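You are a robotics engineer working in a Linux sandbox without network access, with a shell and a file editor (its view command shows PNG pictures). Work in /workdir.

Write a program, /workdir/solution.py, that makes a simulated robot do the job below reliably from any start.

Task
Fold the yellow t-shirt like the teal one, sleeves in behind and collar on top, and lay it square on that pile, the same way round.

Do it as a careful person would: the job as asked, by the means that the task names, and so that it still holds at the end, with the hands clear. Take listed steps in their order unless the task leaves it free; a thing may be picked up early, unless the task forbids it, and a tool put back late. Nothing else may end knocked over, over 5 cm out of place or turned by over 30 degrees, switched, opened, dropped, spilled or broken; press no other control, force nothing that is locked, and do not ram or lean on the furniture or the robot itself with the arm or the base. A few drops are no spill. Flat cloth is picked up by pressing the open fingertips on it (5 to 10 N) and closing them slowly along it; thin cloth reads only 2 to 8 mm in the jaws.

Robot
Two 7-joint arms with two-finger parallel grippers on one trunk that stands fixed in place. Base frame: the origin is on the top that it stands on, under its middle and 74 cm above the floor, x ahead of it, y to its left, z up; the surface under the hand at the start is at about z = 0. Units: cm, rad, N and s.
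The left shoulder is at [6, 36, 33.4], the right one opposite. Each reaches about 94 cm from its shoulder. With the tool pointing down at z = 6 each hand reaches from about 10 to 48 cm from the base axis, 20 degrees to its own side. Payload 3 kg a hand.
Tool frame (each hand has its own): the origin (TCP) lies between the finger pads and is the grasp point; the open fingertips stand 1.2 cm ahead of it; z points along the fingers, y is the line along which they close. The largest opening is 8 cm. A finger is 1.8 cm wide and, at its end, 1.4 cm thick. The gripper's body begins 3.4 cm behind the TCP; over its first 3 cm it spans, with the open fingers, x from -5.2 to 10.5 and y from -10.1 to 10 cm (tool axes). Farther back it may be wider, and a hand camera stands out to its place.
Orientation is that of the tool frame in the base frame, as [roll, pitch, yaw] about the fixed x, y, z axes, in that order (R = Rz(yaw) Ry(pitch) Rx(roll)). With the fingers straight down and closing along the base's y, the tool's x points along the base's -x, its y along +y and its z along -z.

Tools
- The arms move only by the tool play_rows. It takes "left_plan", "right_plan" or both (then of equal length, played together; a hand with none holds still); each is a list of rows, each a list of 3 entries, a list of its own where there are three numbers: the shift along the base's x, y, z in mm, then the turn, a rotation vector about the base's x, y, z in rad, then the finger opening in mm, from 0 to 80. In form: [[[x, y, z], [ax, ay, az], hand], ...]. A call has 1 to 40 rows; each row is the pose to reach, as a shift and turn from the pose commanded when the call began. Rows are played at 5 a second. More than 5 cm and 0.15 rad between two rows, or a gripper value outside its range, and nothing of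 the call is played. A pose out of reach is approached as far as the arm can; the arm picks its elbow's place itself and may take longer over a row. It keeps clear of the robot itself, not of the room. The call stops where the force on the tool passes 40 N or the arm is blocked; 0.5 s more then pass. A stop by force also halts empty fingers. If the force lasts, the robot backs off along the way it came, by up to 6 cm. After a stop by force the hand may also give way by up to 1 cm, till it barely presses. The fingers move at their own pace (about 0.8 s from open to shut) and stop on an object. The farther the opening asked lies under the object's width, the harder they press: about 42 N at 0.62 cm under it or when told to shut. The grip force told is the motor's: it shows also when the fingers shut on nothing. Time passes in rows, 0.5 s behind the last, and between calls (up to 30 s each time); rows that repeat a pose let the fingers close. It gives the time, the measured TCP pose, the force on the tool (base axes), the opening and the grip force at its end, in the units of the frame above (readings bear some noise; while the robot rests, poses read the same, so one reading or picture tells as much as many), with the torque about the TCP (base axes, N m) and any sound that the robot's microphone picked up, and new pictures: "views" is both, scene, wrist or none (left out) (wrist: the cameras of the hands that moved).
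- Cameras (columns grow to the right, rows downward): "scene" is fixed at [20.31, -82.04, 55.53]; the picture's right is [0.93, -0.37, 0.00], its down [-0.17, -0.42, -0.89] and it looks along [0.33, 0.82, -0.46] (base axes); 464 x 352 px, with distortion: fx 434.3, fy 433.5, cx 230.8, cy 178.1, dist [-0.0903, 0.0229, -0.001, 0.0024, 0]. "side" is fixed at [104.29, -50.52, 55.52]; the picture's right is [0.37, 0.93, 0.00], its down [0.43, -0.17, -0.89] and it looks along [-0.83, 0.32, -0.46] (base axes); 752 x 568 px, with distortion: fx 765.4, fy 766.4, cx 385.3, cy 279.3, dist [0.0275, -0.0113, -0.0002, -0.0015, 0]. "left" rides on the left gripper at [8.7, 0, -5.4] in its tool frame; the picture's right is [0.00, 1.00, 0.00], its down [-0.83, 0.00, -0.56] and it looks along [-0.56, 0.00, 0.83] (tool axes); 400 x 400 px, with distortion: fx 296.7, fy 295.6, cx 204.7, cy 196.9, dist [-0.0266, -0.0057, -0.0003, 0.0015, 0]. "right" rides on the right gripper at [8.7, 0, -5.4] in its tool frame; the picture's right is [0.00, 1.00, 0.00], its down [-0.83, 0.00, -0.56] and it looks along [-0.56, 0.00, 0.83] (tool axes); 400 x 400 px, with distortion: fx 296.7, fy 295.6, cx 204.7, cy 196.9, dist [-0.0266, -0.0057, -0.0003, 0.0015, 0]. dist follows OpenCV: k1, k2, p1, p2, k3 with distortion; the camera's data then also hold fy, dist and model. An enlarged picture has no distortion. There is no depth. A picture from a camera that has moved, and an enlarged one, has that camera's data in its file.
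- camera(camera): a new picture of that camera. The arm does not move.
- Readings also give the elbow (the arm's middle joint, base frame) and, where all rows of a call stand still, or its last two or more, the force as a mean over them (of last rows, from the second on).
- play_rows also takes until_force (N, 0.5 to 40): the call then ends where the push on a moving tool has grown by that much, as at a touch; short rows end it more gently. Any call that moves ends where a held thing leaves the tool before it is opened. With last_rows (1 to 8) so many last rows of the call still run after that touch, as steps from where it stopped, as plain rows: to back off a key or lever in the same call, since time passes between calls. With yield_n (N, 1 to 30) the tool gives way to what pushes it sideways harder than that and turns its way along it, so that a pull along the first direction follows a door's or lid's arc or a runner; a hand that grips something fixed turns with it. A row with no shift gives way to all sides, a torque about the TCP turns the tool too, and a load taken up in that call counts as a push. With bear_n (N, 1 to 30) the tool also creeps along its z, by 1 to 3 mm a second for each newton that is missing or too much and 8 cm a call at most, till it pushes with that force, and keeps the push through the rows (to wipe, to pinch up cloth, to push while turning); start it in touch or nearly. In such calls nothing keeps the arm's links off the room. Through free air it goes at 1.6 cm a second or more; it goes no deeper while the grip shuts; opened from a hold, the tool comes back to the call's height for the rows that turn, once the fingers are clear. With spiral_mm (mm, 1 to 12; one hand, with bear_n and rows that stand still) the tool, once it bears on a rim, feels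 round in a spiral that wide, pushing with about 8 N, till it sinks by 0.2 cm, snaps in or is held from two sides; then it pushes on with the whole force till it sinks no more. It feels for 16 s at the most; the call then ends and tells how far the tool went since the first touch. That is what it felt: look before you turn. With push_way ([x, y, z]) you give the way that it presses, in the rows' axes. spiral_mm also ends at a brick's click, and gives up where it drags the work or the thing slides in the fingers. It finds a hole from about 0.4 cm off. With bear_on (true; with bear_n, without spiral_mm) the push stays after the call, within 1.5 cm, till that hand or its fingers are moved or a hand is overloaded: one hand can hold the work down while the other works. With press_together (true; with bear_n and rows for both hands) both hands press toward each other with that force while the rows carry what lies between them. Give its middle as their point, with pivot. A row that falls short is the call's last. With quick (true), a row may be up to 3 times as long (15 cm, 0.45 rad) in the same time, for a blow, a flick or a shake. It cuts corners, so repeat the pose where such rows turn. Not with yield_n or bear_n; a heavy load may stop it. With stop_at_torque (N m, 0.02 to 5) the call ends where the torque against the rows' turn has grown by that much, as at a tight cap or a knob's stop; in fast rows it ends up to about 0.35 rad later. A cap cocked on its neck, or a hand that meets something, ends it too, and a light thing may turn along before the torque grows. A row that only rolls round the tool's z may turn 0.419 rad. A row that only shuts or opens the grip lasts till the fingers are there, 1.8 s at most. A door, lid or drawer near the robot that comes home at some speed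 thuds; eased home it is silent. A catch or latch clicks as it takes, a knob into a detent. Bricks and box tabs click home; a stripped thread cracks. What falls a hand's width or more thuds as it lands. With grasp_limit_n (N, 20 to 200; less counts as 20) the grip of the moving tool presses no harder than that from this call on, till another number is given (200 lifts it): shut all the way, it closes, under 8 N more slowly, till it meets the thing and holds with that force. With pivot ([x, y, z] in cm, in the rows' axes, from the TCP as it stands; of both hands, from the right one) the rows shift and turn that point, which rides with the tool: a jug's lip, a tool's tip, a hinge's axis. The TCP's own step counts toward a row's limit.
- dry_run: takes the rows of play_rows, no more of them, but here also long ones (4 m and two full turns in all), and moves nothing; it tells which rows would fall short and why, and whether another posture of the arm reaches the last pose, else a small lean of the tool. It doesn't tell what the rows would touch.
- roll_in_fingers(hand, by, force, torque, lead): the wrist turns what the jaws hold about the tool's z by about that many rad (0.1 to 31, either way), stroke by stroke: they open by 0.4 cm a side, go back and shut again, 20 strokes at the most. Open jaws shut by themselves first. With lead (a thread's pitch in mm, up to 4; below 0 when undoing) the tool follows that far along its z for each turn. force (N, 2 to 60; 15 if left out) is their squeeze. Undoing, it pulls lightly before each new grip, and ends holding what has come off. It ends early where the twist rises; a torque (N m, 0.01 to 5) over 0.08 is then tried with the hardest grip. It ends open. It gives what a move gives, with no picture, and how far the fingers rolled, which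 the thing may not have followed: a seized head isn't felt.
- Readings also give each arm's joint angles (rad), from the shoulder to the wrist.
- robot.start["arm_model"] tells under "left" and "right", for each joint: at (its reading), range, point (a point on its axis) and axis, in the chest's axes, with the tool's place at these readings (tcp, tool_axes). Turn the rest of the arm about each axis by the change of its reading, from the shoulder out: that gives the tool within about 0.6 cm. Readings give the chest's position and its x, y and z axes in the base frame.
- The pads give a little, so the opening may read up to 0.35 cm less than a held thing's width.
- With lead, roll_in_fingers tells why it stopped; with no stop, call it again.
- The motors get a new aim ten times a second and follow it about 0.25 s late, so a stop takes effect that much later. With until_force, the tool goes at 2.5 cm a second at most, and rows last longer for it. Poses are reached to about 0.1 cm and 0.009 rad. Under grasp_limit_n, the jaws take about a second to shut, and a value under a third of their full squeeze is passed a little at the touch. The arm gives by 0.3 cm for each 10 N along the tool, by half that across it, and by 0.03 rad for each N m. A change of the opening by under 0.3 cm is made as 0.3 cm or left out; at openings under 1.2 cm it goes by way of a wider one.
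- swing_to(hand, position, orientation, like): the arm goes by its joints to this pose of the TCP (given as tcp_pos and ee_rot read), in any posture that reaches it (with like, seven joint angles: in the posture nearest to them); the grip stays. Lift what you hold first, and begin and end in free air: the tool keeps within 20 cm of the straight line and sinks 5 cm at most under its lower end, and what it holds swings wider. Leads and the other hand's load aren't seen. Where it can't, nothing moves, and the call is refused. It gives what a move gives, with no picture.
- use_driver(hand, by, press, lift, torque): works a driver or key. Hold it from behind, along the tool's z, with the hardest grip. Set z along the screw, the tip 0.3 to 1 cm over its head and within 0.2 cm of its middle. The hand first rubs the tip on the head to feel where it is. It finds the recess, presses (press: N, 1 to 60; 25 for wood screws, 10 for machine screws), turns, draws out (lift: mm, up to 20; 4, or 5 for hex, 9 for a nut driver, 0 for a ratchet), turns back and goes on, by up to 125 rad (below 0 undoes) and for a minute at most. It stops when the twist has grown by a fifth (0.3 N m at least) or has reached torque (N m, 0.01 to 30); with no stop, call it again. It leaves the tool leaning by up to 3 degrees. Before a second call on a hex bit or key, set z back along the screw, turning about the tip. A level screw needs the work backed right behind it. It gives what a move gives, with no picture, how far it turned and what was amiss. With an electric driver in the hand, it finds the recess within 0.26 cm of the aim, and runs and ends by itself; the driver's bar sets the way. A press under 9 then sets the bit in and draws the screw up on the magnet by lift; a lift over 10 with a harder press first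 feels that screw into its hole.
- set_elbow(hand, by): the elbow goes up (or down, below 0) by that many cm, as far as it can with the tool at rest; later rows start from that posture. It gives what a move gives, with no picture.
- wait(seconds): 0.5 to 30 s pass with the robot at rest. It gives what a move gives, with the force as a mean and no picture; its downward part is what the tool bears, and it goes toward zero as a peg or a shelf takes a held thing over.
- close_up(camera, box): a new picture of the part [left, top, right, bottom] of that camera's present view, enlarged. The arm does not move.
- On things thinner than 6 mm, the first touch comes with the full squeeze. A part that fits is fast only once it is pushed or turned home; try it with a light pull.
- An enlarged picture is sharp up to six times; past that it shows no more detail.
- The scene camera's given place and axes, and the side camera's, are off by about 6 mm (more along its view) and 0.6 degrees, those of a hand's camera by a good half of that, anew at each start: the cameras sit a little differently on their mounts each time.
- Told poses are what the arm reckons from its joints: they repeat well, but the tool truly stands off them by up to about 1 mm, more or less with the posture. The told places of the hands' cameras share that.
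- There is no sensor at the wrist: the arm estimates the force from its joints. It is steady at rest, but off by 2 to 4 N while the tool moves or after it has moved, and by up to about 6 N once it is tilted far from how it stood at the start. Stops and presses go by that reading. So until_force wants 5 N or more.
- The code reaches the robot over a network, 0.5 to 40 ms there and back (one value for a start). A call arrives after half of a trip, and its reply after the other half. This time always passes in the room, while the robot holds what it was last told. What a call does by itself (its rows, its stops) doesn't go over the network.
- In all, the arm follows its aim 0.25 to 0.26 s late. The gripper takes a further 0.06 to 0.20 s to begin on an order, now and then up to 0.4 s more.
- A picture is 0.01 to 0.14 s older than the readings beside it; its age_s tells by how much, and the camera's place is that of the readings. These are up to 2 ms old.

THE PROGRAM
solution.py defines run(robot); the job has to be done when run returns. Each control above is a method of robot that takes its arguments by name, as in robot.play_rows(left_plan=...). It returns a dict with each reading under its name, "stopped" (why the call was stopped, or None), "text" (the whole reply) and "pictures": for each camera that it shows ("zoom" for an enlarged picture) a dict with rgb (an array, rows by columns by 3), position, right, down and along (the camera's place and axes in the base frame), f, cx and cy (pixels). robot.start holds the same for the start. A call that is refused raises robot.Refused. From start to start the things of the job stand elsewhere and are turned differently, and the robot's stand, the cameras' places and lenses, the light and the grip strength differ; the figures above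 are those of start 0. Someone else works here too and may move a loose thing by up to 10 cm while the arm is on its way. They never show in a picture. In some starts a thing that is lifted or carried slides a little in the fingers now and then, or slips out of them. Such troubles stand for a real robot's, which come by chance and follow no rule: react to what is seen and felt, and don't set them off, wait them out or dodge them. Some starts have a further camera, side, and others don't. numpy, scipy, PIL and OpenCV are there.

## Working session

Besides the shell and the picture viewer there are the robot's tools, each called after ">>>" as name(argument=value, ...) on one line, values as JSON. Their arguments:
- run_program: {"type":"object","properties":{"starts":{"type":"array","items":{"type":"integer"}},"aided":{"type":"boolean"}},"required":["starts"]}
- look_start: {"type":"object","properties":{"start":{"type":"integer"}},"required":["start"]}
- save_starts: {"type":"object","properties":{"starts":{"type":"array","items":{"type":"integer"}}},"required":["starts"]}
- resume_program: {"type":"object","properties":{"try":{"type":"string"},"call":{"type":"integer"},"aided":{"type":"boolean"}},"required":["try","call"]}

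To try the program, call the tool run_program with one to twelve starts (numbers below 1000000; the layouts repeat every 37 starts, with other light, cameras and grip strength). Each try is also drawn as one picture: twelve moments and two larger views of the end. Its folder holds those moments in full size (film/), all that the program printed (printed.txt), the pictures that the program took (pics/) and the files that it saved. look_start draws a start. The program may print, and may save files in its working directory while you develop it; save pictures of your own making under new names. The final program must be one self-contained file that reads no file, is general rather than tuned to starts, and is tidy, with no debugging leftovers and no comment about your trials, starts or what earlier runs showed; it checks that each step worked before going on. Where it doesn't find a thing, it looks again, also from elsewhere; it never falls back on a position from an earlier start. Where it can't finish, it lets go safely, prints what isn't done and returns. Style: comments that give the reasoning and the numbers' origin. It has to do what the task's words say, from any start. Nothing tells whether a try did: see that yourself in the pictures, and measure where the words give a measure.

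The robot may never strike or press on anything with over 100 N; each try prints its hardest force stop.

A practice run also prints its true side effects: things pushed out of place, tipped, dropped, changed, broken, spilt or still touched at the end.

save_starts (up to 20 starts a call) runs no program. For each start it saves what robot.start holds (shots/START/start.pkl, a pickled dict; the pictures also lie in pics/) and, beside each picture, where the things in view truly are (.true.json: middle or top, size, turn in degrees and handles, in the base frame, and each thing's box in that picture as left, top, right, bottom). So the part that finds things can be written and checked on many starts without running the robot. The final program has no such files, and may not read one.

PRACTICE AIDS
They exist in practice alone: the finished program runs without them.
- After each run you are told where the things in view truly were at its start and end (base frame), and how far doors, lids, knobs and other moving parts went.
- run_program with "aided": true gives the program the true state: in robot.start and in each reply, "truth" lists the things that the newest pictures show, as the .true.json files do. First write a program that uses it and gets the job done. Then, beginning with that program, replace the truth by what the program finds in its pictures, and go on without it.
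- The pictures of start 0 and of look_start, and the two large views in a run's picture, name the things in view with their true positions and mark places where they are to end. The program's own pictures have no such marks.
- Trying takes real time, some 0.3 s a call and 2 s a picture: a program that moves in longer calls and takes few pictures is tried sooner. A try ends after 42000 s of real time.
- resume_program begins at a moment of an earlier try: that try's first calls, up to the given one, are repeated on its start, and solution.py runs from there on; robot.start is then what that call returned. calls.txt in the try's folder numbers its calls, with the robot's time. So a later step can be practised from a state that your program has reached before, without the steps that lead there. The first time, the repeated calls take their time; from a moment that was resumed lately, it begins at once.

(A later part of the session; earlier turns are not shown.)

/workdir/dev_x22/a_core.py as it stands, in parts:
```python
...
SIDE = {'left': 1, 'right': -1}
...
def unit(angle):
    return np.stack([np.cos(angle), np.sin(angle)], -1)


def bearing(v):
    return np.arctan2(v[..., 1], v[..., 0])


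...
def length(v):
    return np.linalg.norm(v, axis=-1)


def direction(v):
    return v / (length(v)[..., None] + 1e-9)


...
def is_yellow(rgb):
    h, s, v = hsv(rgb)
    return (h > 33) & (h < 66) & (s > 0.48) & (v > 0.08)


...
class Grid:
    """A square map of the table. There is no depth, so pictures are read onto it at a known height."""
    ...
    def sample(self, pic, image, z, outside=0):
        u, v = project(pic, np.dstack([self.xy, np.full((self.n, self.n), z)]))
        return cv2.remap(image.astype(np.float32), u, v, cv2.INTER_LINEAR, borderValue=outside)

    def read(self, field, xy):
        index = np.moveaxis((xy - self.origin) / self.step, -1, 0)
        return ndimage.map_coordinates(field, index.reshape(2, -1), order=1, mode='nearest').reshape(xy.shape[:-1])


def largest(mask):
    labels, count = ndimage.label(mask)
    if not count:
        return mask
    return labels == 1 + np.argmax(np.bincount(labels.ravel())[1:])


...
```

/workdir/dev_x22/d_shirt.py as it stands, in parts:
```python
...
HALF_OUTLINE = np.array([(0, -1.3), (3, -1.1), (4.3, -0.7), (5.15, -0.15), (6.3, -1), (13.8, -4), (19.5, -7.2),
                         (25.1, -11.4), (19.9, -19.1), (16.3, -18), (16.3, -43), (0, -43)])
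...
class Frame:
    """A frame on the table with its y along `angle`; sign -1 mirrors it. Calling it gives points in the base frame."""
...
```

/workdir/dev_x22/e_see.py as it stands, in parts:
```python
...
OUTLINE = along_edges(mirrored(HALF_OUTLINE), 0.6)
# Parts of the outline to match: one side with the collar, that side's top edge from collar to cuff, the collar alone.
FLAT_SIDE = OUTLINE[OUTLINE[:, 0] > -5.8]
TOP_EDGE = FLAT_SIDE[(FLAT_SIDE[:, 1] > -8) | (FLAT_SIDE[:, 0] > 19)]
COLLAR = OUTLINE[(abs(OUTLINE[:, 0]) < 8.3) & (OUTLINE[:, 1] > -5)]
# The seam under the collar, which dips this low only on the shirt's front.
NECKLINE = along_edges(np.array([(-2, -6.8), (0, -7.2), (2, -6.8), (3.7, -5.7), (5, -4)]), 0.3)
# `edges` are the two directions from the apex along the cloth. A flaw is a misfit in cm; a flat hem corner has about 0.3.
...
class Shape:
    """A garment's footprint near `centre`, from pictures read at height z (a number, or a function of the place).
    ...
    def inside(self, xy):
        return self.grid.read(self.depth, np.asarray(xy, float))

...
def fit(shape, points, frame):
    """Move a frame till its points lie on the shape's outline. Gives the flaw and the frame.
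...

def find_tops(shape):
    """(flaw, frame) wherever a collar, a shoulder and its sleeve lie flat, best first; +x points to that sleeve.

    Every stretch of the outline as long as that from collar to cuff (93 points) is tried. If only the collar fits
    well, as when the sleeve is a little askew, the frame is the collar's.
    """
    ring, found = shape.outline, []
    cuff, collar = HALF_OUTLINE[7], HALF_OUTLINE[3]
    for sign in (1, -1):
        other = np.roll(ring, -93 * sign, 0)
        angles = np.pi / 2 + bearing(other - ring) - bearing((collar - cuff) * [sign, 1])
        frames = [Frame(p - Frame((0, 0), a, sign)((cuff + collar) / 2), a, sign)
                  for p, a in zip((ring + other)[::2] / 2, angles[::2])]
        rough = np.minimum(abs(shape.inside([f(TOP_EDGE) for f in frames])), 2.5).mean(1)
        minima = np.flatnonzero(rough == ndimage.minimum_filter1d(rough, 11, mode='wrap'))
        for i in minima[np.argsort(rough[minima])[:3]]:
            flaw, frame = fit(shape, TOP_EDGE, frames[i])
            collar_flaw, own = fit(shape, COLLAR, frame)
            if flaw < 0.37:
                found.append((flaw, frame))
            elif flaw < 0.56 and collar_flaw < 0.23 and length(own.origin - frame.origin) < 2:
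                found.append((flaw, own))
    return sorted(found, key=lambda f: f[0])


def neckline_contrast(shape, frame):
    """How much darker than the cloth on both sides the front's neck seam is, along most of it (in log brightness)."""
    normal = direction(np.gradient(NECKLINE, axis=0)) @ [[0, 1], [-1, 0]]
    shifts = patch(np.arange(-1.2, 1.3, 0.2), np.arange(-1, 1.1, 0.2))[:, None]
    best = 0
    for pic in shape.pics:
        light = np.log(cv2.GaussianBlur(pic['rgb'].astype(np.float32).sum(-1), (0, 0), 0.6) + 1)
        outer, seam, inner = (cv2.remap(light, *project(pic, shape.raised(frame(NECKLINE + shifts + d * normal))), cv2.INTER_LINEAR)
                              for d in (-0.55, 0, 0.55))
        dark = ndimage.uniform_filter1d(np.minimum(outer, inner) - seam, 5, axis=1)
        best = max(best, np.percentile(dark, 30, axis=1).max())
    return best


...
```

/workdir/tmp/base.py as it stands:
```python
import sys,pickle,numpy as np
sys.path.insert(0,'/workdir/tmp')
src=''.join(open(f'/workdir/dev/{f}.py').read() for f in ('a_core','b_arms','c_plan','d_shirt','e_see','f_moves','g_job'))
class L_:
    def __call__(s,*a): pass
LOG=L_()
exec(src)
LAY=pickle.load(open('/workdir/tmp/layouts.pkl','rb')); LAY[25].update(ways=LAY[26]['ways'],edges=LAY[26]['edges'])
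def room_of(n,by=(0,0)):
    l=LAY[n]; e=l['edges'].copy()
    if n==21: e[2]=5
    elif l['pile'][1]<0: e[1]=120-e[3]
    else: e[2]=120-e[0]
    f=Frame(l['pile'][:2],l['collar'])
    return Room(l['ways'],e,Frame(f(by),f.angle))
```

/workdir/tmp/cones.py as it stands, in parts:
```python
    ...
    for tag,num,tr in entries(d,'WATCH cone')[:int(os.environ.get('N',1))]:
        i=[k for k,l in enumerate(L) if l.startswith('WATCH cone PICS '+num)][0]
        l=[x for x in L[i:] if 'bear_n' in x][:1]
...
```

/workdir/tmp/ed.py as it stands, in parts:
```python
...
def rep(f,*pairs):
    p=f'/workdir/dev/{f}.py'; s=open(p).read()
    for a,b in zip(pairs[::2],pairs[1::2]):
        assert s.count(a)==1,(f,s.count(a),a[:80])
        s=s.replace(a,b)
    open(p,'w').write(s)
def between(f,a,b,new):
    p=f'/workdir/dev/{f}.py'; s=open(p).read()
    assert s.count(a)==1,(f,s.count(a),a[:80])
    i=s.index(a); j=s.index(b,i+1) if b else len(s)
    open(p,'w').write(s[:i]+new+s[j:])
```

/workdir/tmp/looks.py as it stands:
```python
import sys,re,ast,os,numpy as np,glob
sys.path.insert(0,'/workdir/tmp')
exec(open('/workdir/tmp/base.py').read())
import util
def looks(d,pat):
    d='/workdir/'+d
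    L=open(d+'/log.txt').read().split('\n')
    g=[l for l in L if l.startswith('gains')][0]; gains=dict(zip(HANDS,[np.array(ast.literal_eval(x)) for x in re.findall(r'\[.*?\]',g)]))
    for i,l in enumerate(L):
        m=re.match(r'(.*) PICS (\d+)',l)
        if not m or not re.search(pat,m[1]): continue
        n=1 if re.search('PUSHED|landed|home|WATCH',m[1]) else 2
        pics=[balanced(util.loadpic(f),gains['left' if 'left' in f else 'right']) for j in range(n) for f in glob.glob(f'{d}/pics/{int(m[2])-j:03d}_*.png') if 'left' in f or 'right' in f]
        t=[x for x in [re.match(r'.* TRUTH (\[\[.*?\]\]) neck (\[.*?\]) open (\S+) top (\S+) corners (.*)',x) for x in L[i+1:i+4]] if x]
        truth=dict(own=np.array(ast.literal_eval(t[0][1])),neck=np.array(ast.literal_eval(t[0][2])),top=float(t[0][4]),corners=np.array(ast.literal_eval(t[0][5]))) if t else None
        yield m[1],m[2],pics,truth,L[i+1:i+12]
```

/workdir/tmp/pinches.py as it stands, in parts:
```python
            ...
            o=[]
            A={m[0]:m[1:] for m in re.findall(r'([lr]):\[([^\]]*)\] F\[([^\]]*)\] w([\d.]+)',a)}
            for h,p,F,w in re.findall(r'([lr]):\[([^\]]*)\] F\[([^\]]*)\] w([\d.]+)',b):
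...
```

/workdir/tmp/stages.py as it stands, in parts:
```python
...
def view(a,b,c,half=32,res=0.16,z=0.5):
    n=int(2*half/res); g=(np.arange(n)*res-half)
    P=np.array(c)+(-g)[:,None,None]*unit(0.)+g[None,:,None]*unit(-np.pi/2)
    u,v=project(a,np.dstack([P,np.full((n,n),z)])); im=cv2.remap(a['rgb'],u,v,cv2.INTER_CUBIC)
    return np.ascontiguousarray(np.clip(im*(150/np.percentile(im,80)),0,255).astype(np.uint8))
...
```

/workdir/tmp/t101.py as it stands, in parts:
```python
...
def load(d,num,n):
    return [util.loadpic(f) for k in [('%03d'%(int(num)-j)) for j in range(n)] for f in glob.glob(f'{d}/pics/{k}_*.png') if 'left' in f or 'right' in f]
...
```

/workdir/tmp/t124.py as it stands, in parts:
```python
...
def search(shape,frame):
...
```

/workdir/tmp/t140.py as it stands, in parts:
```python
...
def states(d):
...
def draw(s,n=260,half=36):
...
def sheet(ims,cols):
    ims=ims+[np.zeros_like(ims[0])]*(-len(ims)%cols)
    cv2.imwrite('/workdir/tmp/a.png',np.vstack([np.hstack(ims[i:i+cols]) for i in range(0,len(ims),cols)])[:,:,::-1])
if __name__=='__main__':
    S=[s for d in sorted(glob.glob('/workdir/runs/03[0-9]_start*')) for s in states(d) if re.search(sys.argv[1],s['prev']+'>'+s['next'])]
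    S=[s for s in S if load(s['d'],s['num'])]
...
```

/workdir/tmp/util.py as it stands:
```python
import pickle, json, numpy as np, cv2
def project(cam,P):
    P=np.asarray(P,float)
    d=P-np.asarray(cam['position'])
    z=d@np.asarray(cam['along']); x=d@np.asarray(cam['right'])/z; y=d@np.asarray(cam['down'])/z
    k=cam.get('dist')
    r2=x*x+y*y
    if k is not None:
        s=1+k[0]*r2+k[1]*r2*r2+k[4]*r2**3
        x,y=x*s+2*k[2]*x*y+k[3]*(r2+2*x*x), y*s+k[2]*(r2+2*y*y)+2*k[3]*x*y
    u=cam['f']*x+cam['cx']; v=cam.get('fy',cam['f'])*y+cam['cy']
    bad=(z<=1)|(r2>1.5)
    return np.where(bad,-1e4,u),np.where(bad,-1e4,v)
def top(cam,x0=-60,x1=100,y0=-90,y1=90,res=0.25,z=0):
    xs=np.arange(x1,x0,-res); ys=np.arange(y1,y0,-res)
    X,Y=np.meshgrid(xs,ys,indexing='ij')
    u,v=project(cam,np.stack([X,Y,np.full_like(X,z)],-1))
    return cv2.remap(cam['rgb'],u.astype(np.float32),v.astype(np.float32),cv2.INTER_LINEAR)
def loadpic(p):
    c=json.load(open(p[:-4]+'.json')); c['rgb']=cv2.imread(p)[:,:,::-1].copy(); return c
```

View /workdir/tmp/a.png

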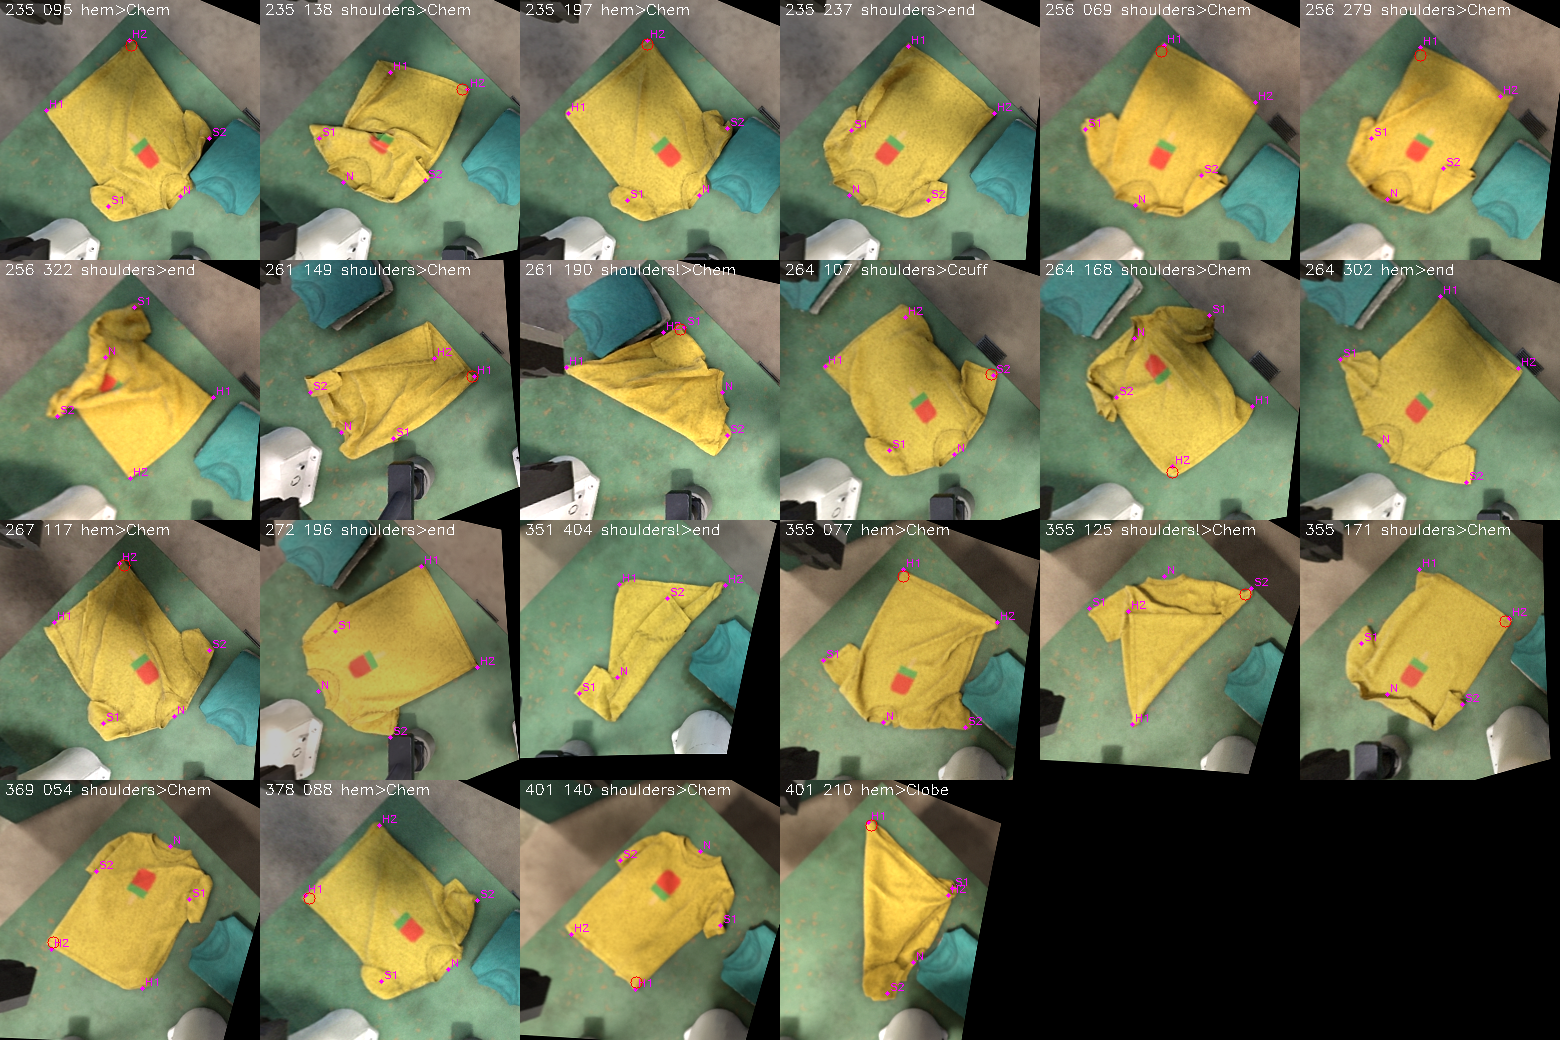

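```bash
cd /workdir; python tmp/t140.py '^C\w+!?>(C|end)' 7 224; grep -h 'END LAY hem' runs/03[0-3]_start*/log.txt | wc -l; python - <<'E'
import glob,re
for d in sorted(glob.glob('runs/03[0-3]_start*')):
    L=[l for l in open(d+'/log.txt') if re.match('END LAY|CONE|SIDE|END |SETBACK',l)]
    for a,b in zip(L,L[1:]):
        if a.startswith('END LAY') and int(d.split('start')[1])%37 in (1,2,5,6,8,10,13,16,23,34): print(d[5:],int(d.split('start')[1])%37,a.strip()[8:],'->',b[:14].strip())
E
```

```text
44
42
030_start223 1 shoulders [44.71, 25.53] 130 drag 11 -> END LAY hem [3
030_start223 1 hem [36.47, 18.71] 220 drag 7 -> SIDE berth [48
030_start223 1 hem [43.88, 21.32] 340 drag 11 -> END LAY hem [3
030_start223 1 hem [36.47, 20.71] 220 drag 7 -> SIDE berth [48
030_start227 5 shoulders [30.47, 12.71] 220 drag 3 -> END LAY hem [3
030_start227 5 hem [34.47, 16.71] 220 drag 3 -> SIDE berth [38
030_start235 13 shoulders [36.47, 19.29] 140 drag 11 -> END LAY hem [3
030_start235 13 hem [34.47, 14.71] 220 drag 3 -> CONE [61.39, 1
030_start235 13 shoulders [36.47, 19.29] 140 drag 11 -> CONE [46.39, 0
030_start235 13 shoulders [36.47, 19.29] 140 drag 11 -> END LAY hem [3
030_start235 13 hem [34.47, 14.71] 220 drag 3 -> CONE [61.09, 1
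030_start235 13 shoulders [36.47, 19.29] 140 drag 11 -> END capped
030_start256 34 shoulders [38.27, 19.0] 150 drag 11 -> CONE [62.02, 2
030_start256 34 shoulders [37.0, 23.73] 60 drag 7 -> END LAY hem [3
030_start256 34 hem [39.88, 23.32] 340 drag 11 -> SIDE berth [32
030_start256 34 shoulders [38.27, 19.0] 150 drag 11 -> CONE [59.92, 1
030_start256 34 shoulders [37.0, 23.73] 60 drag 7 -> END capped
031_start260 1 shoulders [28.71, 11.53] 130 drag 11 -> SIDE berth [26
031_start261 2 hem [33.36, 6.77] 310 drag 11 -> SIDE berth [26
031_start261 2 shoulders [25.0, 9.73] 120 drag 11 -> CONE [27.14, -
031_start261 2 shoulders [25.0, 9.73] 120 drag 11 -> SETBACK an arm
031_start264 5 shoulders [30.47, 12.71] 220 drag 3 -> CONE [36.09, -
031_start264 5 shoulders [39.53, 19.29] 40 drag 7 -> CONE [15.77, 1
031_start264 5 hem [33.13, 11.5] 30 drag 7 -> END LAY hem [3
031_start264 5 hem [32.87, 18.5] 210 drag 7 -> END capped
031_start265 6 shoulders [44.71, 31.53] 130 drag 11 -> SIDE berth [40
031_start267 8 shoulders [36.47, 19.29] 140 drag 11 -> END LAY hem [3
031_start267 8 hem [36.77, 20.64] 220 drag 11 -> CONE [63.65, 2
031_start267 8 shoulders [36.47, 19.29] 140 drag 11 -> SIDE berth [48
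031_start269 10 hem [34.77, 20.64] 220 drag 7 -> SIDE berth [40
031_start272 13 hem [31.36, 6.77] 310 drag 11 -> END LAY should
031_start272 13 shoulders [25.0, 9.73] 120 drag 11 -> END capped
031_start275 16 shoulders [36.47, 19.29] 140 drag 11 -> SIDE berth [48
031_start282 23 shoulders [30.71, 13.53] 130 drag 11 -> SIDE berth [26
031_start293 34 hem [36.77, 20.64] 220 drag 11 -> SIDE berth [46
031_start309 13 hem [39.13, 16.5] 330 drag 11 -> SIDE berth [48
032_start335 2 hem [33.36, 6.77] 310 drag 11 -> SIDE berth [26
032_start338 5 hem [33.13, 11.5] 30 drag 7 -> END LAY hem [3
032_start338 5 hem [32.87, 20.5] 210 drag 7 -> SIDE berth [38
032_start346 13 hem [41.13, 18.5] 330 drag 11 -> SIDE berth [48
033_start372 2 hem [39.13, 16.5] 330 drag 11 -> SIDE berth [46
033_start378 8 shoulders [36.47, 17.29] 140 drag 11 -> END LAY hem [3
033_start378 8 hem [36.77, 20.64] 220 drag 11 -> CONE [44.22, 4
033_start378 8 hem [41.13, 18.5] 330 drag 11 -> SIDE berth [50
033_start404 34 hem [36.77, 20.64] 220 drag 11 -> SIDE berth [48
```

View /workdir/tmp/a.png

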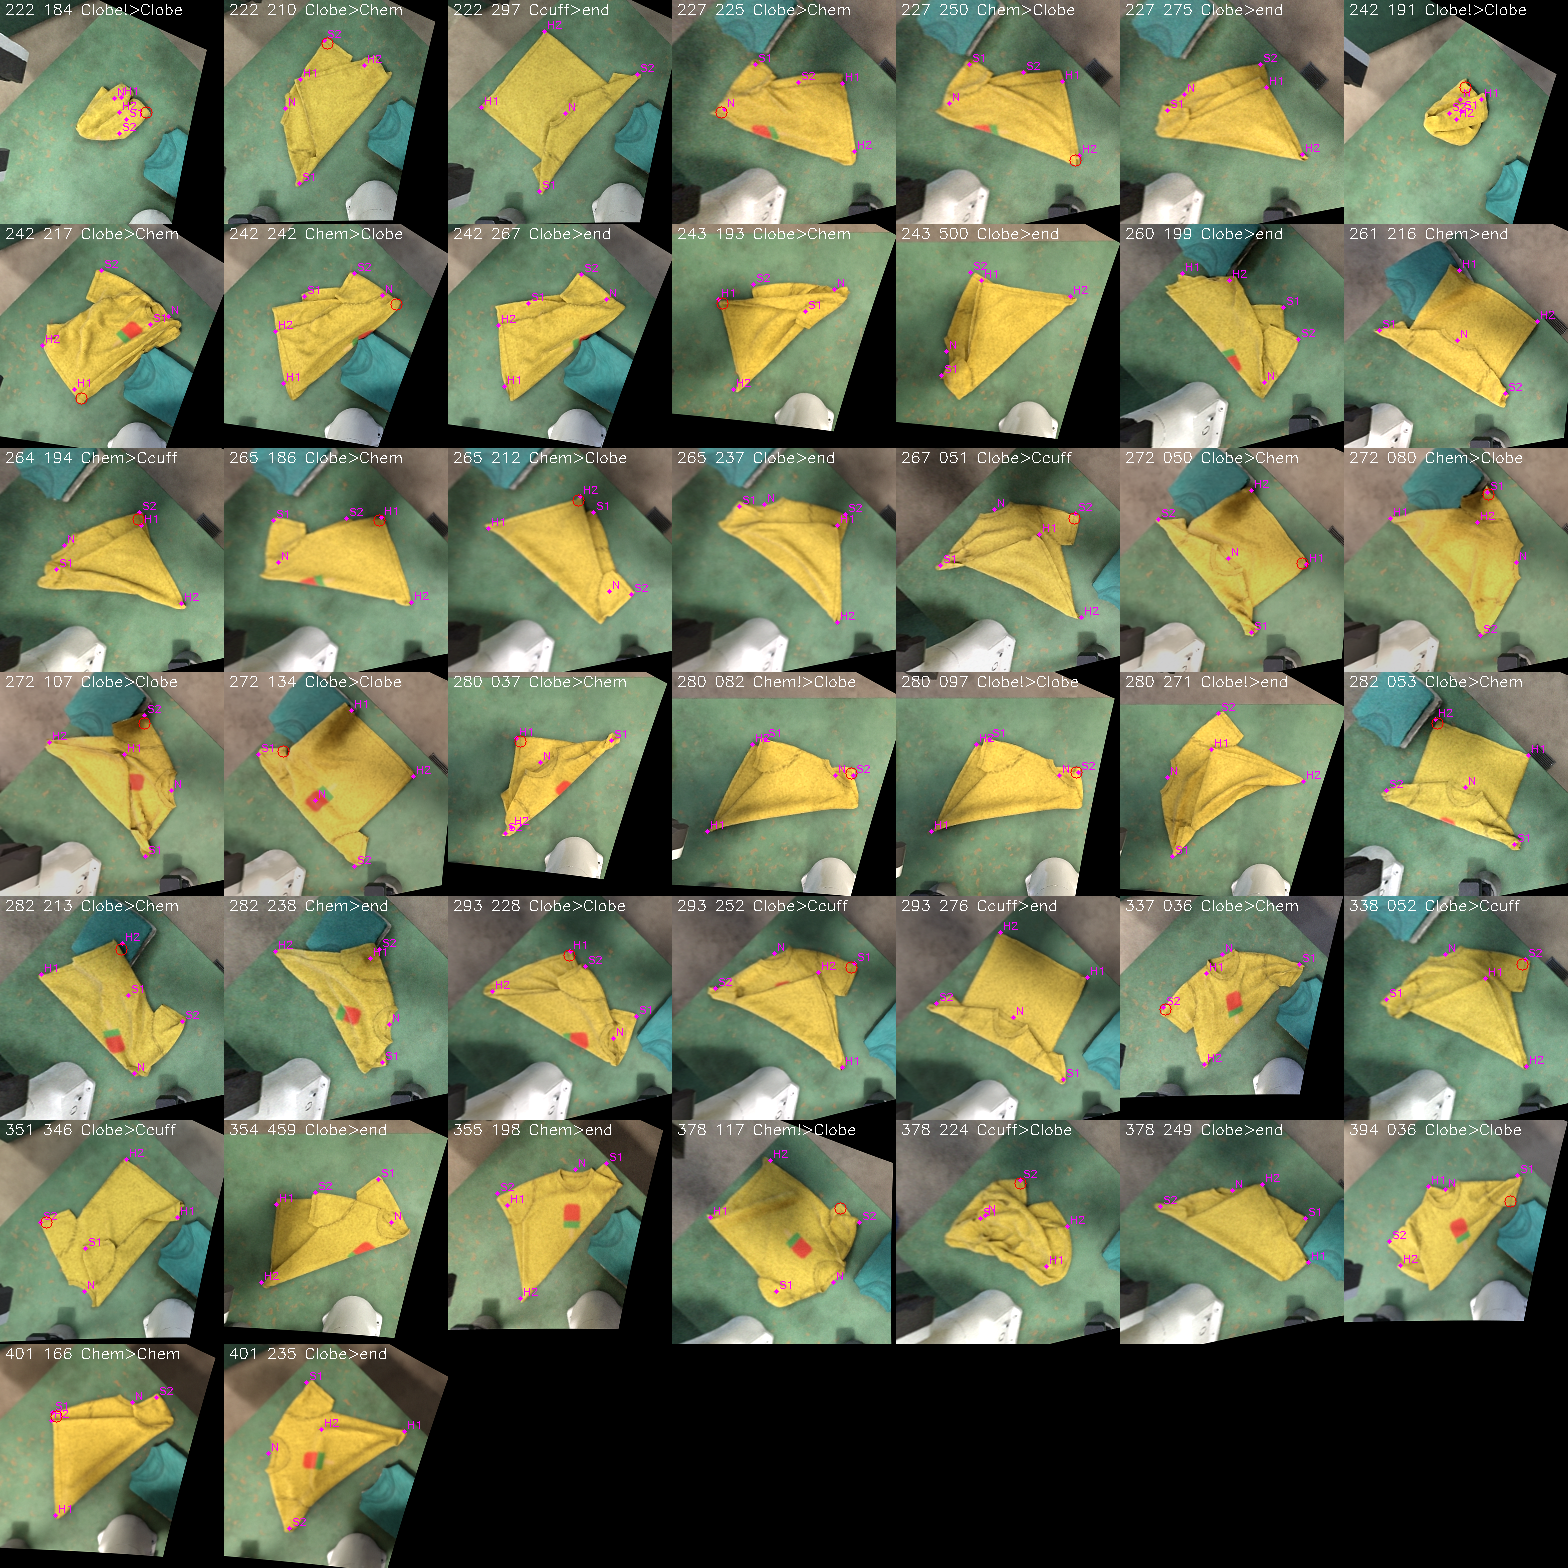

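```bash
cd /workdir; cat > tmp/t141.py <<'E'
import sys,glob,re,ast
sys.path.insert(0,'/workdir/tmp')
from t140 import *
names=('H2','H1','S1','S2','N')
rows=[]
for d in sorted(glob.glob('/workdir/runs/03[0-9]_start*')):
    L=open(d+'/log.txt').read().split('\n'); S=states(d)
    for k,s in enumerate(S):
        if not s['next'].startswith('C'): continue
        j=[i for i in range(s['i'],len(L)) if L[i].startswith('WATCH cone PICS')]
        end=S[k+1]['i'] if k+1<len(S) else len(L)
        if not j or j[0]>end: continue
        m=re.match(r'.* TRUTH (\[\[.*\]\]) neck (\[.*?\])',L[j[0]+1])
        if not m: continue
        tr=np.array(ast.literal_eval(m[1])+[ast.literal_eval(m[2])])
        lift=[l for l in L[s['i']:j[0]] if re.match(r'm\d+ .*rows=\d\d',l)][-1]
        hp=np.array(ast.literal_eval(re.search(r'[lr]:(\[.*?\])',lift)[1])[:3]); w=re.search(r' w([\d.]+)',lift)[1]
        dist=length(tr-hp); held='+'.join(n for n,x in zip(names,dist) if x<5.5) or '-'
        p=[l for l in L[j[0]:end] if 'bear_n' in l]
        if not p: continue
        q=np.array(ast.literal_eval(re.search(r'[lr]:(\[.*?\])',p[0])[1])[:3]); w2=re.search(r' w([\d.]+)',p[0])[1]
        d2=length(tr-q); second='+'.join(n for n,x in zip(names,d2) if x<4.5) or '-'
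        rows.append(dict(d=d,num=L[j[0]].split()[-1],tr=tr,q=q,hp=hp,held=held,second=second,first=s['prev']=='heap',nxt=S[k+1]['next'] if k+1<len(S) else '?',part=s['next'],w=w,w2=w2,prev=s['prev']))
if __name__=='__main__':
    import collections
    c=collections.defaultdict(list)
    for r in rows: c[r['first'],re.sub(r'\d','',r['held']),re.sub(r'\d','',r['second'])].append(r['nxt'][:4]+f"({r['w']},{r['w2']})")
    for k in sorted(c): print(k,len(c[k]),' '.join(c[k]))
    ims=[]
    for r in rows:
        if re.search(sys.argv[1],r['held']) and not r['first']:
            a=load(r['d'],r['num'])
            if not a: continue
            n,half=220,14; cc=r['q'][:2]+5*direction((r['hp']-r['q'])[:2]); im=view(a[0],cc,half,n,1.0)
            px=lambda q:(int((half-(q[1]-cc[1]))*n/2/half),int((half-(q[0]-cc[0]))*n/2/half))
            for name,q in zip(names,r['tr']):
                if q[2]<5: cv2.circle(im,px(q),2,(255,0,255),-1); cv2.putText(im,name,px(q),0,0.35,(255,0,255))
            cv2.circle(im,px(r['q']),5,(255,0,0),1); cv2.putText(im,f"{r['d'][-3:]} {r['held']}/{r['second']}>{r['nxt']}",(4,14),0,0.45,(255,255,255)); ims.append(im)
    sheet(ims,7)
E
python tmp/t141.py '^H\d$'
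```

```text
(False, '-', '-') 4 Chem(0.37,0.32) Clob(0.3,0.38) end(0.21,0.36) Clob(0.25,0.28)
(False, '-', 'H') 7 hem(0.26,0.35) Clob(0.34,0.28) end(0.37,0.29) Chem(0.31,0.29) end(0.15,0.38) Clob(0.2,0.28) end(0.32,0.41)
(False, '-', 'S') 5 Chem(0.33,0.3) hem(0.23,0.48) hem(0.34,0.29) hem(0.31,0.41) shou(0.35,0.42)
(False, 'H', '-') 13 end(0.23,0.36) end(0.22,0.42) shou(0.26,0.39) shou(0.26,0.39) shou(0.22,0.2) shou(0.22,0.34) Ccuf(0.46,0.37) Clob(0.29,0.29) end(0.23,0.45) Clob(0.23,0.27) end(0.24,0.35) end(0.29,0.41) Chem(0.2,0.35)
(False, 'H', 'N') 1 Ccuf(0.21,0.27)
(False, 'H', 'S') 12 shou(0.23,0.29) shou(0.28,0.4) shou(0.26,0.36) shou(0.29,0.35) shou(0.18,0.39) shou(0.3,0.45) Clob(0.18,0.32) shou(0.24,0.32) Ccuf(0.21,0.24) shou(0.17,0.32) shou(0.23,0.33) end(0.29,0.43)
(False, 'H+S', '-') 1 hem(0.27,0.42)
(False, 'N', 'H') 3 Chem(0.28,0.22) Chem(0.32,0.42) Chem(0.14,0.38)
(False, 'S', '-') 1 end(0.25,0.36)
(False, 'S', 'H') 5 shou(0.24,0.24) shou(0.26,0.45) Clob(0.23,0.42) shou(0.36,0.44) shou(0.38,0.35)
(False, 'S', 'H+S') 2 hem(0.29,0.33) hem(0.34,0.27)
(False, 'S', 'S') 7 hem(0.26,0.37) end(0.3,0.33) end(0.28,0.28) Clob(0.2,0.36) hem(0.3,0.38) end(0.21,0.35) hem(0.27,0.42)
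(True, '-', 'S') 1 Chem(0.34,0.34)
(True, 'S', 'H') 11 shou(0.26,0.37) shou(0.28,0.36) shou(0.25,0.39) shou(0.34,0.39) shou(0.3,0.39) shou(0.22,0.37) shou(0.27,0.31) Ccuf(0.3,0.42) shou(0.17,0.39) Ccuf(0.15,0.36) shou(0.27,0.21)
(True, 'S', 'H+S') 2 hem(0.24,0.39) hem(0.23,0.42)
(True, 'S', 'S') 7 hem(0.25,0.42) hem(0.3,0.41) Chem(0.32,0.35) hem(0.26,0.61) hem(0.27,0.33) hem(0.26,0.36) hem(0.26,0.37)
```

View /workdir/tmp/a.png

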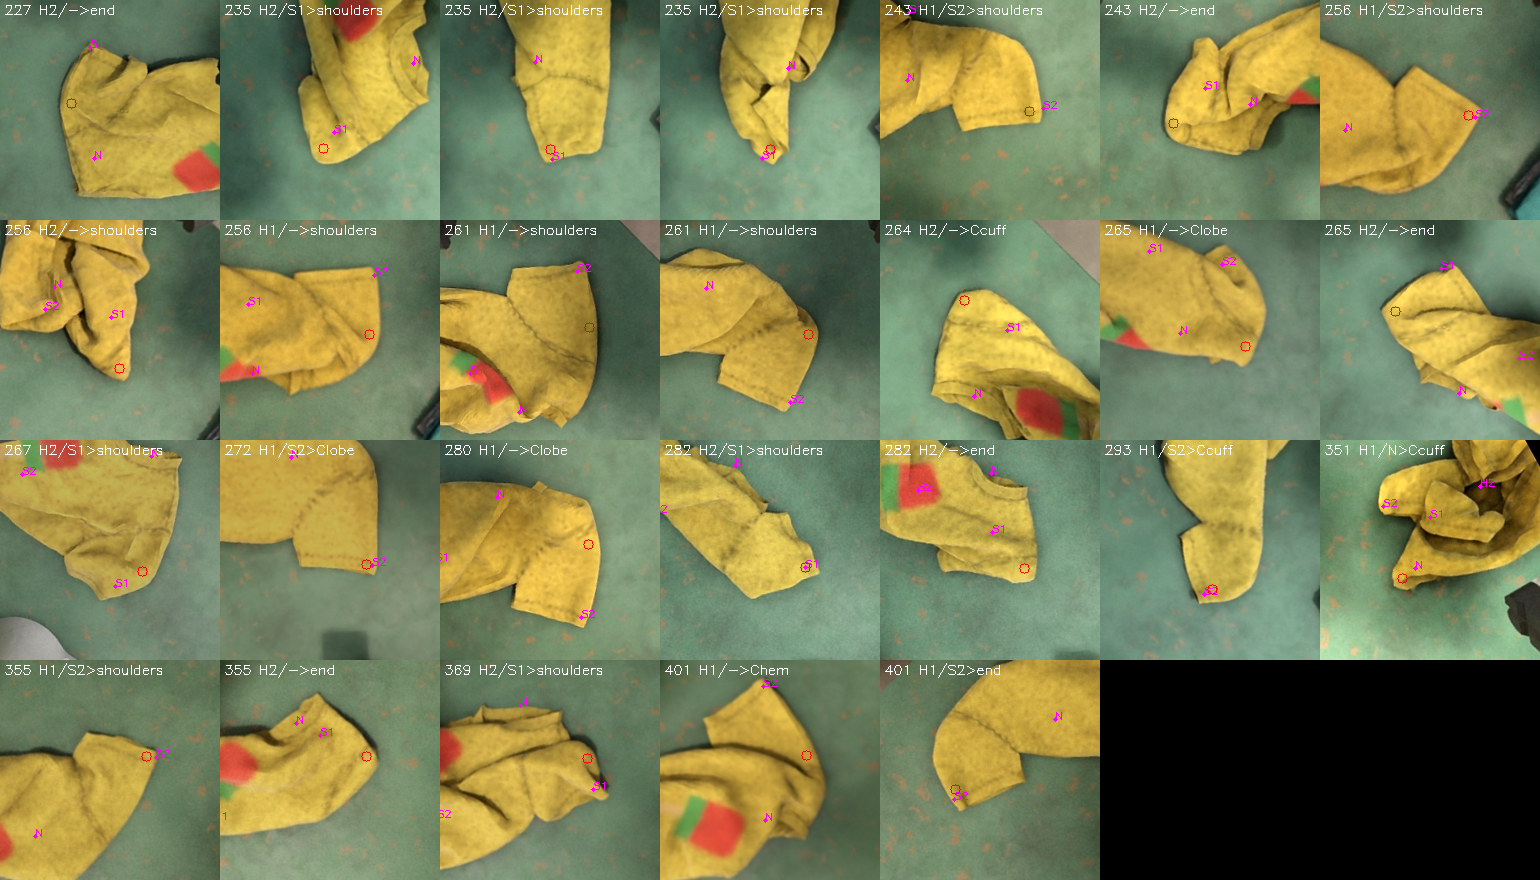

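```bash
cd /workdir; cat tmp/ed.py; cat > tmp/t142.py <<'E'
# cache shapes of all open looks and cone watches
import sys,pickle,glob,re,ast
sys.path.insert(0,'/workdir/tmp')
exec(open('/workdir/tmp/looks.py').read())
part=int(sys.argv[1]); out=[]
for d in sorted(glob.glob('/workdir/runs/03[0-3]_start*'))[part::2]:
    rel=d[len('/workdir/'):]
    for tag,num,pics,truth,after in looks(rel,'LOOK open|WATCH cone'):
        if not pics or truth is None: continue
        g=Grid((35,-5),60,0.5); m=largest(g.sample(pics[0],is_yellow(pics[0]['rgb']),0.5)>0.5); p=g.xy[m]
        if not len(p): continue
        c=p.mean(0) if 'LOOK' in tag else truth['own'][truth['own'][:,2].argmin(),:2]
        s=Shape(pics,c,0.5)
        if s.area<60: continue
        s.depth=s.depth.astype(np.float32)
        out.append(dict(d=rel,tag=tag,num=num,truth=truth,c=c,depth=s.depth,outline=s.outline,area=s.area,printed=s.printed))
pickle.dump(out,open(f'/workdir/tmp/shapes{part}.pkl','wb')); print(len(out))
E
(OMP_NUM_THREADS=1 python tmp/t142.py 0 &) ; OMP_NUM_THREADS=1 python tmp/t142.py 1; sleep 8; ls -la tmp/shapes*
```

```text
import sys
def rep(f,*pairs):
    p=f'/workdir/dev/{f}.py'; s=open(p).read()
    for a,b in zip(pairs[::2],pairs[1::2]):
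        assert s.count(a)==1,(f,s.count(a),a[:80])
        s=s.replace(a,b)
    open(p,'w').write(s)
def between(f,a,b,new):
    p=f'/workdir/dev/{f}.py'; s=open(p).read()
    assert s.count(a)==1,(f,s.count(a),a[:80])
    i=s.index(a); j=s.index(b,i+1) if b else len(s)
    open(p,'w').write(s[:i]+new+s[j:])
163
183
-rw-r--r-- 1 agent agent 96310305 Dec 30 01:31 tmp/shapes0.pkl
-rw-r--r-- 1 agent agent 85797218 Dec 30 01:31 tmp/shapes1.pkl
```

```bash
cd /workdir; python - <<'E'
import sys; sys.path.insert(0,'tmp')
from ed import *
rep('e_see','''# Parts of the outline to match: one side with the collar, that side's top edge from collar to cuff, the collar alone.
''','''# Parts of the outline to match: one side with the collar, that side's top edge from collar to cuff, the collar alone,
# and the end of the sleeve alone.
''','''COLLAR = OUTLINE[(abs(OUTLINE[:, 0]) < 8.3) & (OUTLINE[:, 1] > -5)]
''','''COLLAR = OUTLINE[(abs(OUTLINE[:, 0]) < 8.3) & (OUTLINE[:, 1] > -5)]
SLEEVE = OUTLINE[OUTLINE[:, 0] > np.where(OUTLINE[:, 1] > -12, 19.5, 17.3)]
''')
between('e_see','def find_tops(shape):','def neckline_contrast','''def matches(shape, points, start, end):
    """The best few (flaw, frame) for a part of the shirt's outline, of either side, anywhere on a shape's outline.

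    `start` and `end` are two of its corners, anticlockwise; every stretch that is as long as theirs is tried.
    """
    ring = shape.outline
    stretch = round(length(np.diff(HALF_OUTLINE[end:start + 1], axis=0)).sum() / 0.25)
    start, end = HALF_OUTLINE[[start, end]]
    for sign in (1, -1):
        other = np.roll(ring, -stretch * sign, 0)
        angles = np.pi / 2 + bearing(other - ring) - bearing((end - start) * [sign, 1])
        frames = [Frame(p - Frame((0, 0), a, sign)((start + end) / 2), a, sign)
                  for p, a in zip((ring + other)[::2] / 2, angles[::2])]
        rough = np.minimum(abs(shape.inside([f(points) for f in frames])), 2.5).mean(1)
        minima = np.flatnonzero(rough == ndimage.minimum_filter1d(rough, 11, mode='wrap'))
        for i in minima[np.argsort(rough[minima])[:3]]:
            yield fit(shape, points, frames[i])


def find_tops(shape):
    """(flaw, frame) wherever a collar, a shoulder and its sleeve lie flat, best first; +x points to that sleeve.

    If only the collar fits well, as when the sleeve is a little askew, the frame is the collar's.
    """
    found = []
    for flaw, frame in matches(shape, TOP_EDGE, 7, 3):
        collar_flaw, own = fit(shape, COLLAR, frame)
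        if flaw < 0.37:
            found.append((flaw, frame))
        elif flaw < 0.56 and collar_flaw < 0.23 and length(own.origin - frame.origin) < 2:
            found.append((flaw, own))
    return sorted(found, key=lambda f: f[0])


def find_sleeves(shape, limit=0.25):
    """(flaw, frame) wherever a sleeve sticks out flat, best first."""
    return sorted((match for match in matches(shape, SLEEVE, 8, 7) if match[0] < limit), key=lambda f: f[0])


''')
E
cat > tmp/t143.py <<'E'
exec(open('/workdir/tmp/base.py').read())
def shapes(parts=(0,1)):
    for k in parts:
        for r in pickle.load(open(f'/workdir/tmp/shapes{k}.pkl','rb')):
            s=Shape.__new__(Shape); s.grid=Grid(r['c'],45,0.25); s.depth=r['depth']; s.mask=s.depth>0; s.points=s.grid.xy[s.mask]; s.outline=r['outline']; s.area=r['area']; s.printed=r['printed']; s.z=np.full(s.depth.shape,0.5); s.pics=[]
            yield r,s
if __name__=='__main__':
    k=int(sys.argv[1]); out=[]
    for r,s in shapes([k]):
        for f,fr in find_sleeves(s,0.5):
            tip=fr(HALF_OUTLINE[7]); low=fr(HALF_OUTLINE[8]); own=r['truth']['own']
            out.append(dict(d=r['d'],tag=r['tag'],num=r['num'],f=f,tip=tip,low=low,fr=(fr.origin,fr.angle,fr.sign),dS=length(own[2:,:2]-tip).min(),dL=length(own[2:,:2]-low).min(),dH=length(own[:2,:2]-tip).min(),area=r['area'],dN=length(r['truth']['neck'][:2]-(tip+low)/2)))
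    pickle.dump(out,open(f'/workdir/tmp/sl{k}.pkl','wb'))
E
time ( (OMP_NUM_THREADS=1 python tmp/t143.py 0 &) ; OMP_NUM_THREADS=1 python tmp/t143.py 1 ); sleep 5; python - <<'E'
import pickle,numpy as np
R=pickle.load(open('/workdir/tmp/sl0.pkl','rb'))+pickle.load(open('/workdir/tmp/sl1.pkl','rb'))
for tag in ('LOOK','WATCH'):
  for lo,hi in zip(np.arange(0,0.5,0.05),np.arange(0.05,0.55,0.05)):
    X=[r for r in R if lo<=r['f']<hi and tag in r['tag']]
    print(tag,'%.2f'%lo,len(X),'true',sum(r['dS']<2.5 for r in X),'flipped',sum(r['dS']>=2.5 and r['dL']<2.5 for r in X),'near',sum(min(r['dS'],r['dL'])>=2.5 and r['dS']<6 for r in X),'hem',sum(min(r['dS'],r['dL'])>=2.5 and r['dS']>=6 and r['dH']<4 for r in X),'neck',sum(r['dN']<4 and r['dS']>6 for r in X))
E
```

```text
LOOK 0.00 1 true 1 flipped 0 near 0 hem 0 neck 0
LOOK 0.05 37 true 35 flipped 1 near 0 hem 1 neck 0
LOOK 0.10 27 true 24 flipped 3 near 0 hem 0 neck 0
LOOK 0.15 11 true 9 flipped 1 near 0 hem 0 neck 0
LOOK 0.20 18 true 11 flipped 4 near 3 hem 0 neck 0
LOOK 0.25 31 true 13 flipped 3 near 12 hem 0 neck 0
LOOK 0.30 109 true 48 flipped 2 near 9 hem 47 neck 0
LOOK 0.35 516 true 92 flipped 4 near 23 hem 346 neck 7
LOOK 0.40 111 true 28 flipped 2 near 13 hem 28 neck 7
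LOOK 0.45 89 true 20 flipped 16 near 22 hem 13 neck 1
WATCH 0.00 0 true 0 flipped 0 near 0 hem 0 neck 0
WATCH 0.05 6 true 5 flipped 0 near 0 hem 1 neck 0
WATCH 0.10 9 true 4 flipped 0 near 2 hem 1 neck 0
WATCH 0.15 17 true 5 flipped 0 near 4 hem 0 neck 0
WATCH 0.20 26 true 13 flipped 0 near 3 hem 3 neck 1
WATCH 0.25 26 true 9 flipped 2 near 4 hem 3 neck 1
WATCH 0.30 64 true 22 flipped 0 near 14 hem 10 neck 2
WATCH 0.35 124 true 18 flipped 8 near 16 hem 18 neck 2
WATCH 0.40 93 true 10 flipped 5 near 20 hem 21 neck 2
WATCH 0.45 70 true 3 flipped 12 near 11 hem 12 neck 3
real	0m18.465s
user	0m17.398s
sys	0m0.158s
```

```bash
cd /workdir; cat > tmp/t144.py <<'E'
import sys,pickle
mode=sys.argv[1]; sys.argv=sys.argv[:1]
sys.path.insert(0,'/workdir/tmp')
from t141 import *
R=pickle.load(open('/workdir/tmp/sl0.pkl','rb'))+pickle.load(open('/workdir/tmp/sl1.pkl','rb'))
def cuff(m):
    o,a,s=m['fr']; return o+np.array([23.2,-11.7])@np.array([s*unit(a-np.pi/2),unit(a)])
ims=[]
if mode=='watch':
  for r in rows:
    M=[m for m in R if '/workdir/'+m['d']==r['d'] and m['num']==r['num'] and m['f']<0.3 and length(r['q']-r['hp']*[1,1,0]-[0,0,r['q'][2]])-length(cuff(m)-r['hp'][:2])<5]
    M.sort(key=lambda m:m['f'])
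    if not M or length(cuff(M[0])-r['q'][:2])<2: continue
    a=load(r['d'],r['num']); n,half=220,14; cc=r['q'][:2]+5*direction((r['hp']-r['q'])[:2]); im=view(a[0],cc,half,n,1.0)
    px=lambda q:(int((half-(q[1]-cc[1]))*n/2/half),int((half-(q[0]-cc[0]))*n/2/half))
    for name,q in zip(names,r['tr']):
        if q[2]<5: cv2.circle(im,px(q),2,(255,0,255),-1); cv2.putText(im,name,px(q),0,0.35,(255,0,255))
    cv2.circle(im,px(r['q']),5,(255,0,0),1); cv2.circle(im,px(cuff(M[0])),5,(0,0,255),2)
    cv2.putText(im,f"{r['d'][-3:]} {r['held']}/{r['second']}>{r['nxt'][:4]} {M[0]['f']:.2f} {length((r['q']-r['hp'])[:2])-length(cuff(M[0])-r['hp'][:2]):.1f}",(4,14),0,0.42,(255,255,255)); ims.append(im)
else:
  for d in sorted(glob.glob('/workdir/runs/03[0-3]_start*')):
    for s in states(d):
        M=sorted([m for m in R if '/workdir/'+m['d']==d and m['num']==s['num'] and m['f']<0.3],key=lambda m:m['f'])
        if s['next'] in('Clobe','Chem','end') and M and s['stage']=='open':
            s['spot']=cuff(M[0]); s['next']+=' %.2f'%M[0]['f']; ims.append(draw(s,220))
sheet(ims,7); print(len(ims))
E
python tmp/t144.py watch; cp tmp/a.png tmp/b.png; python tmp/t144.py look
```

```text
12
42
```

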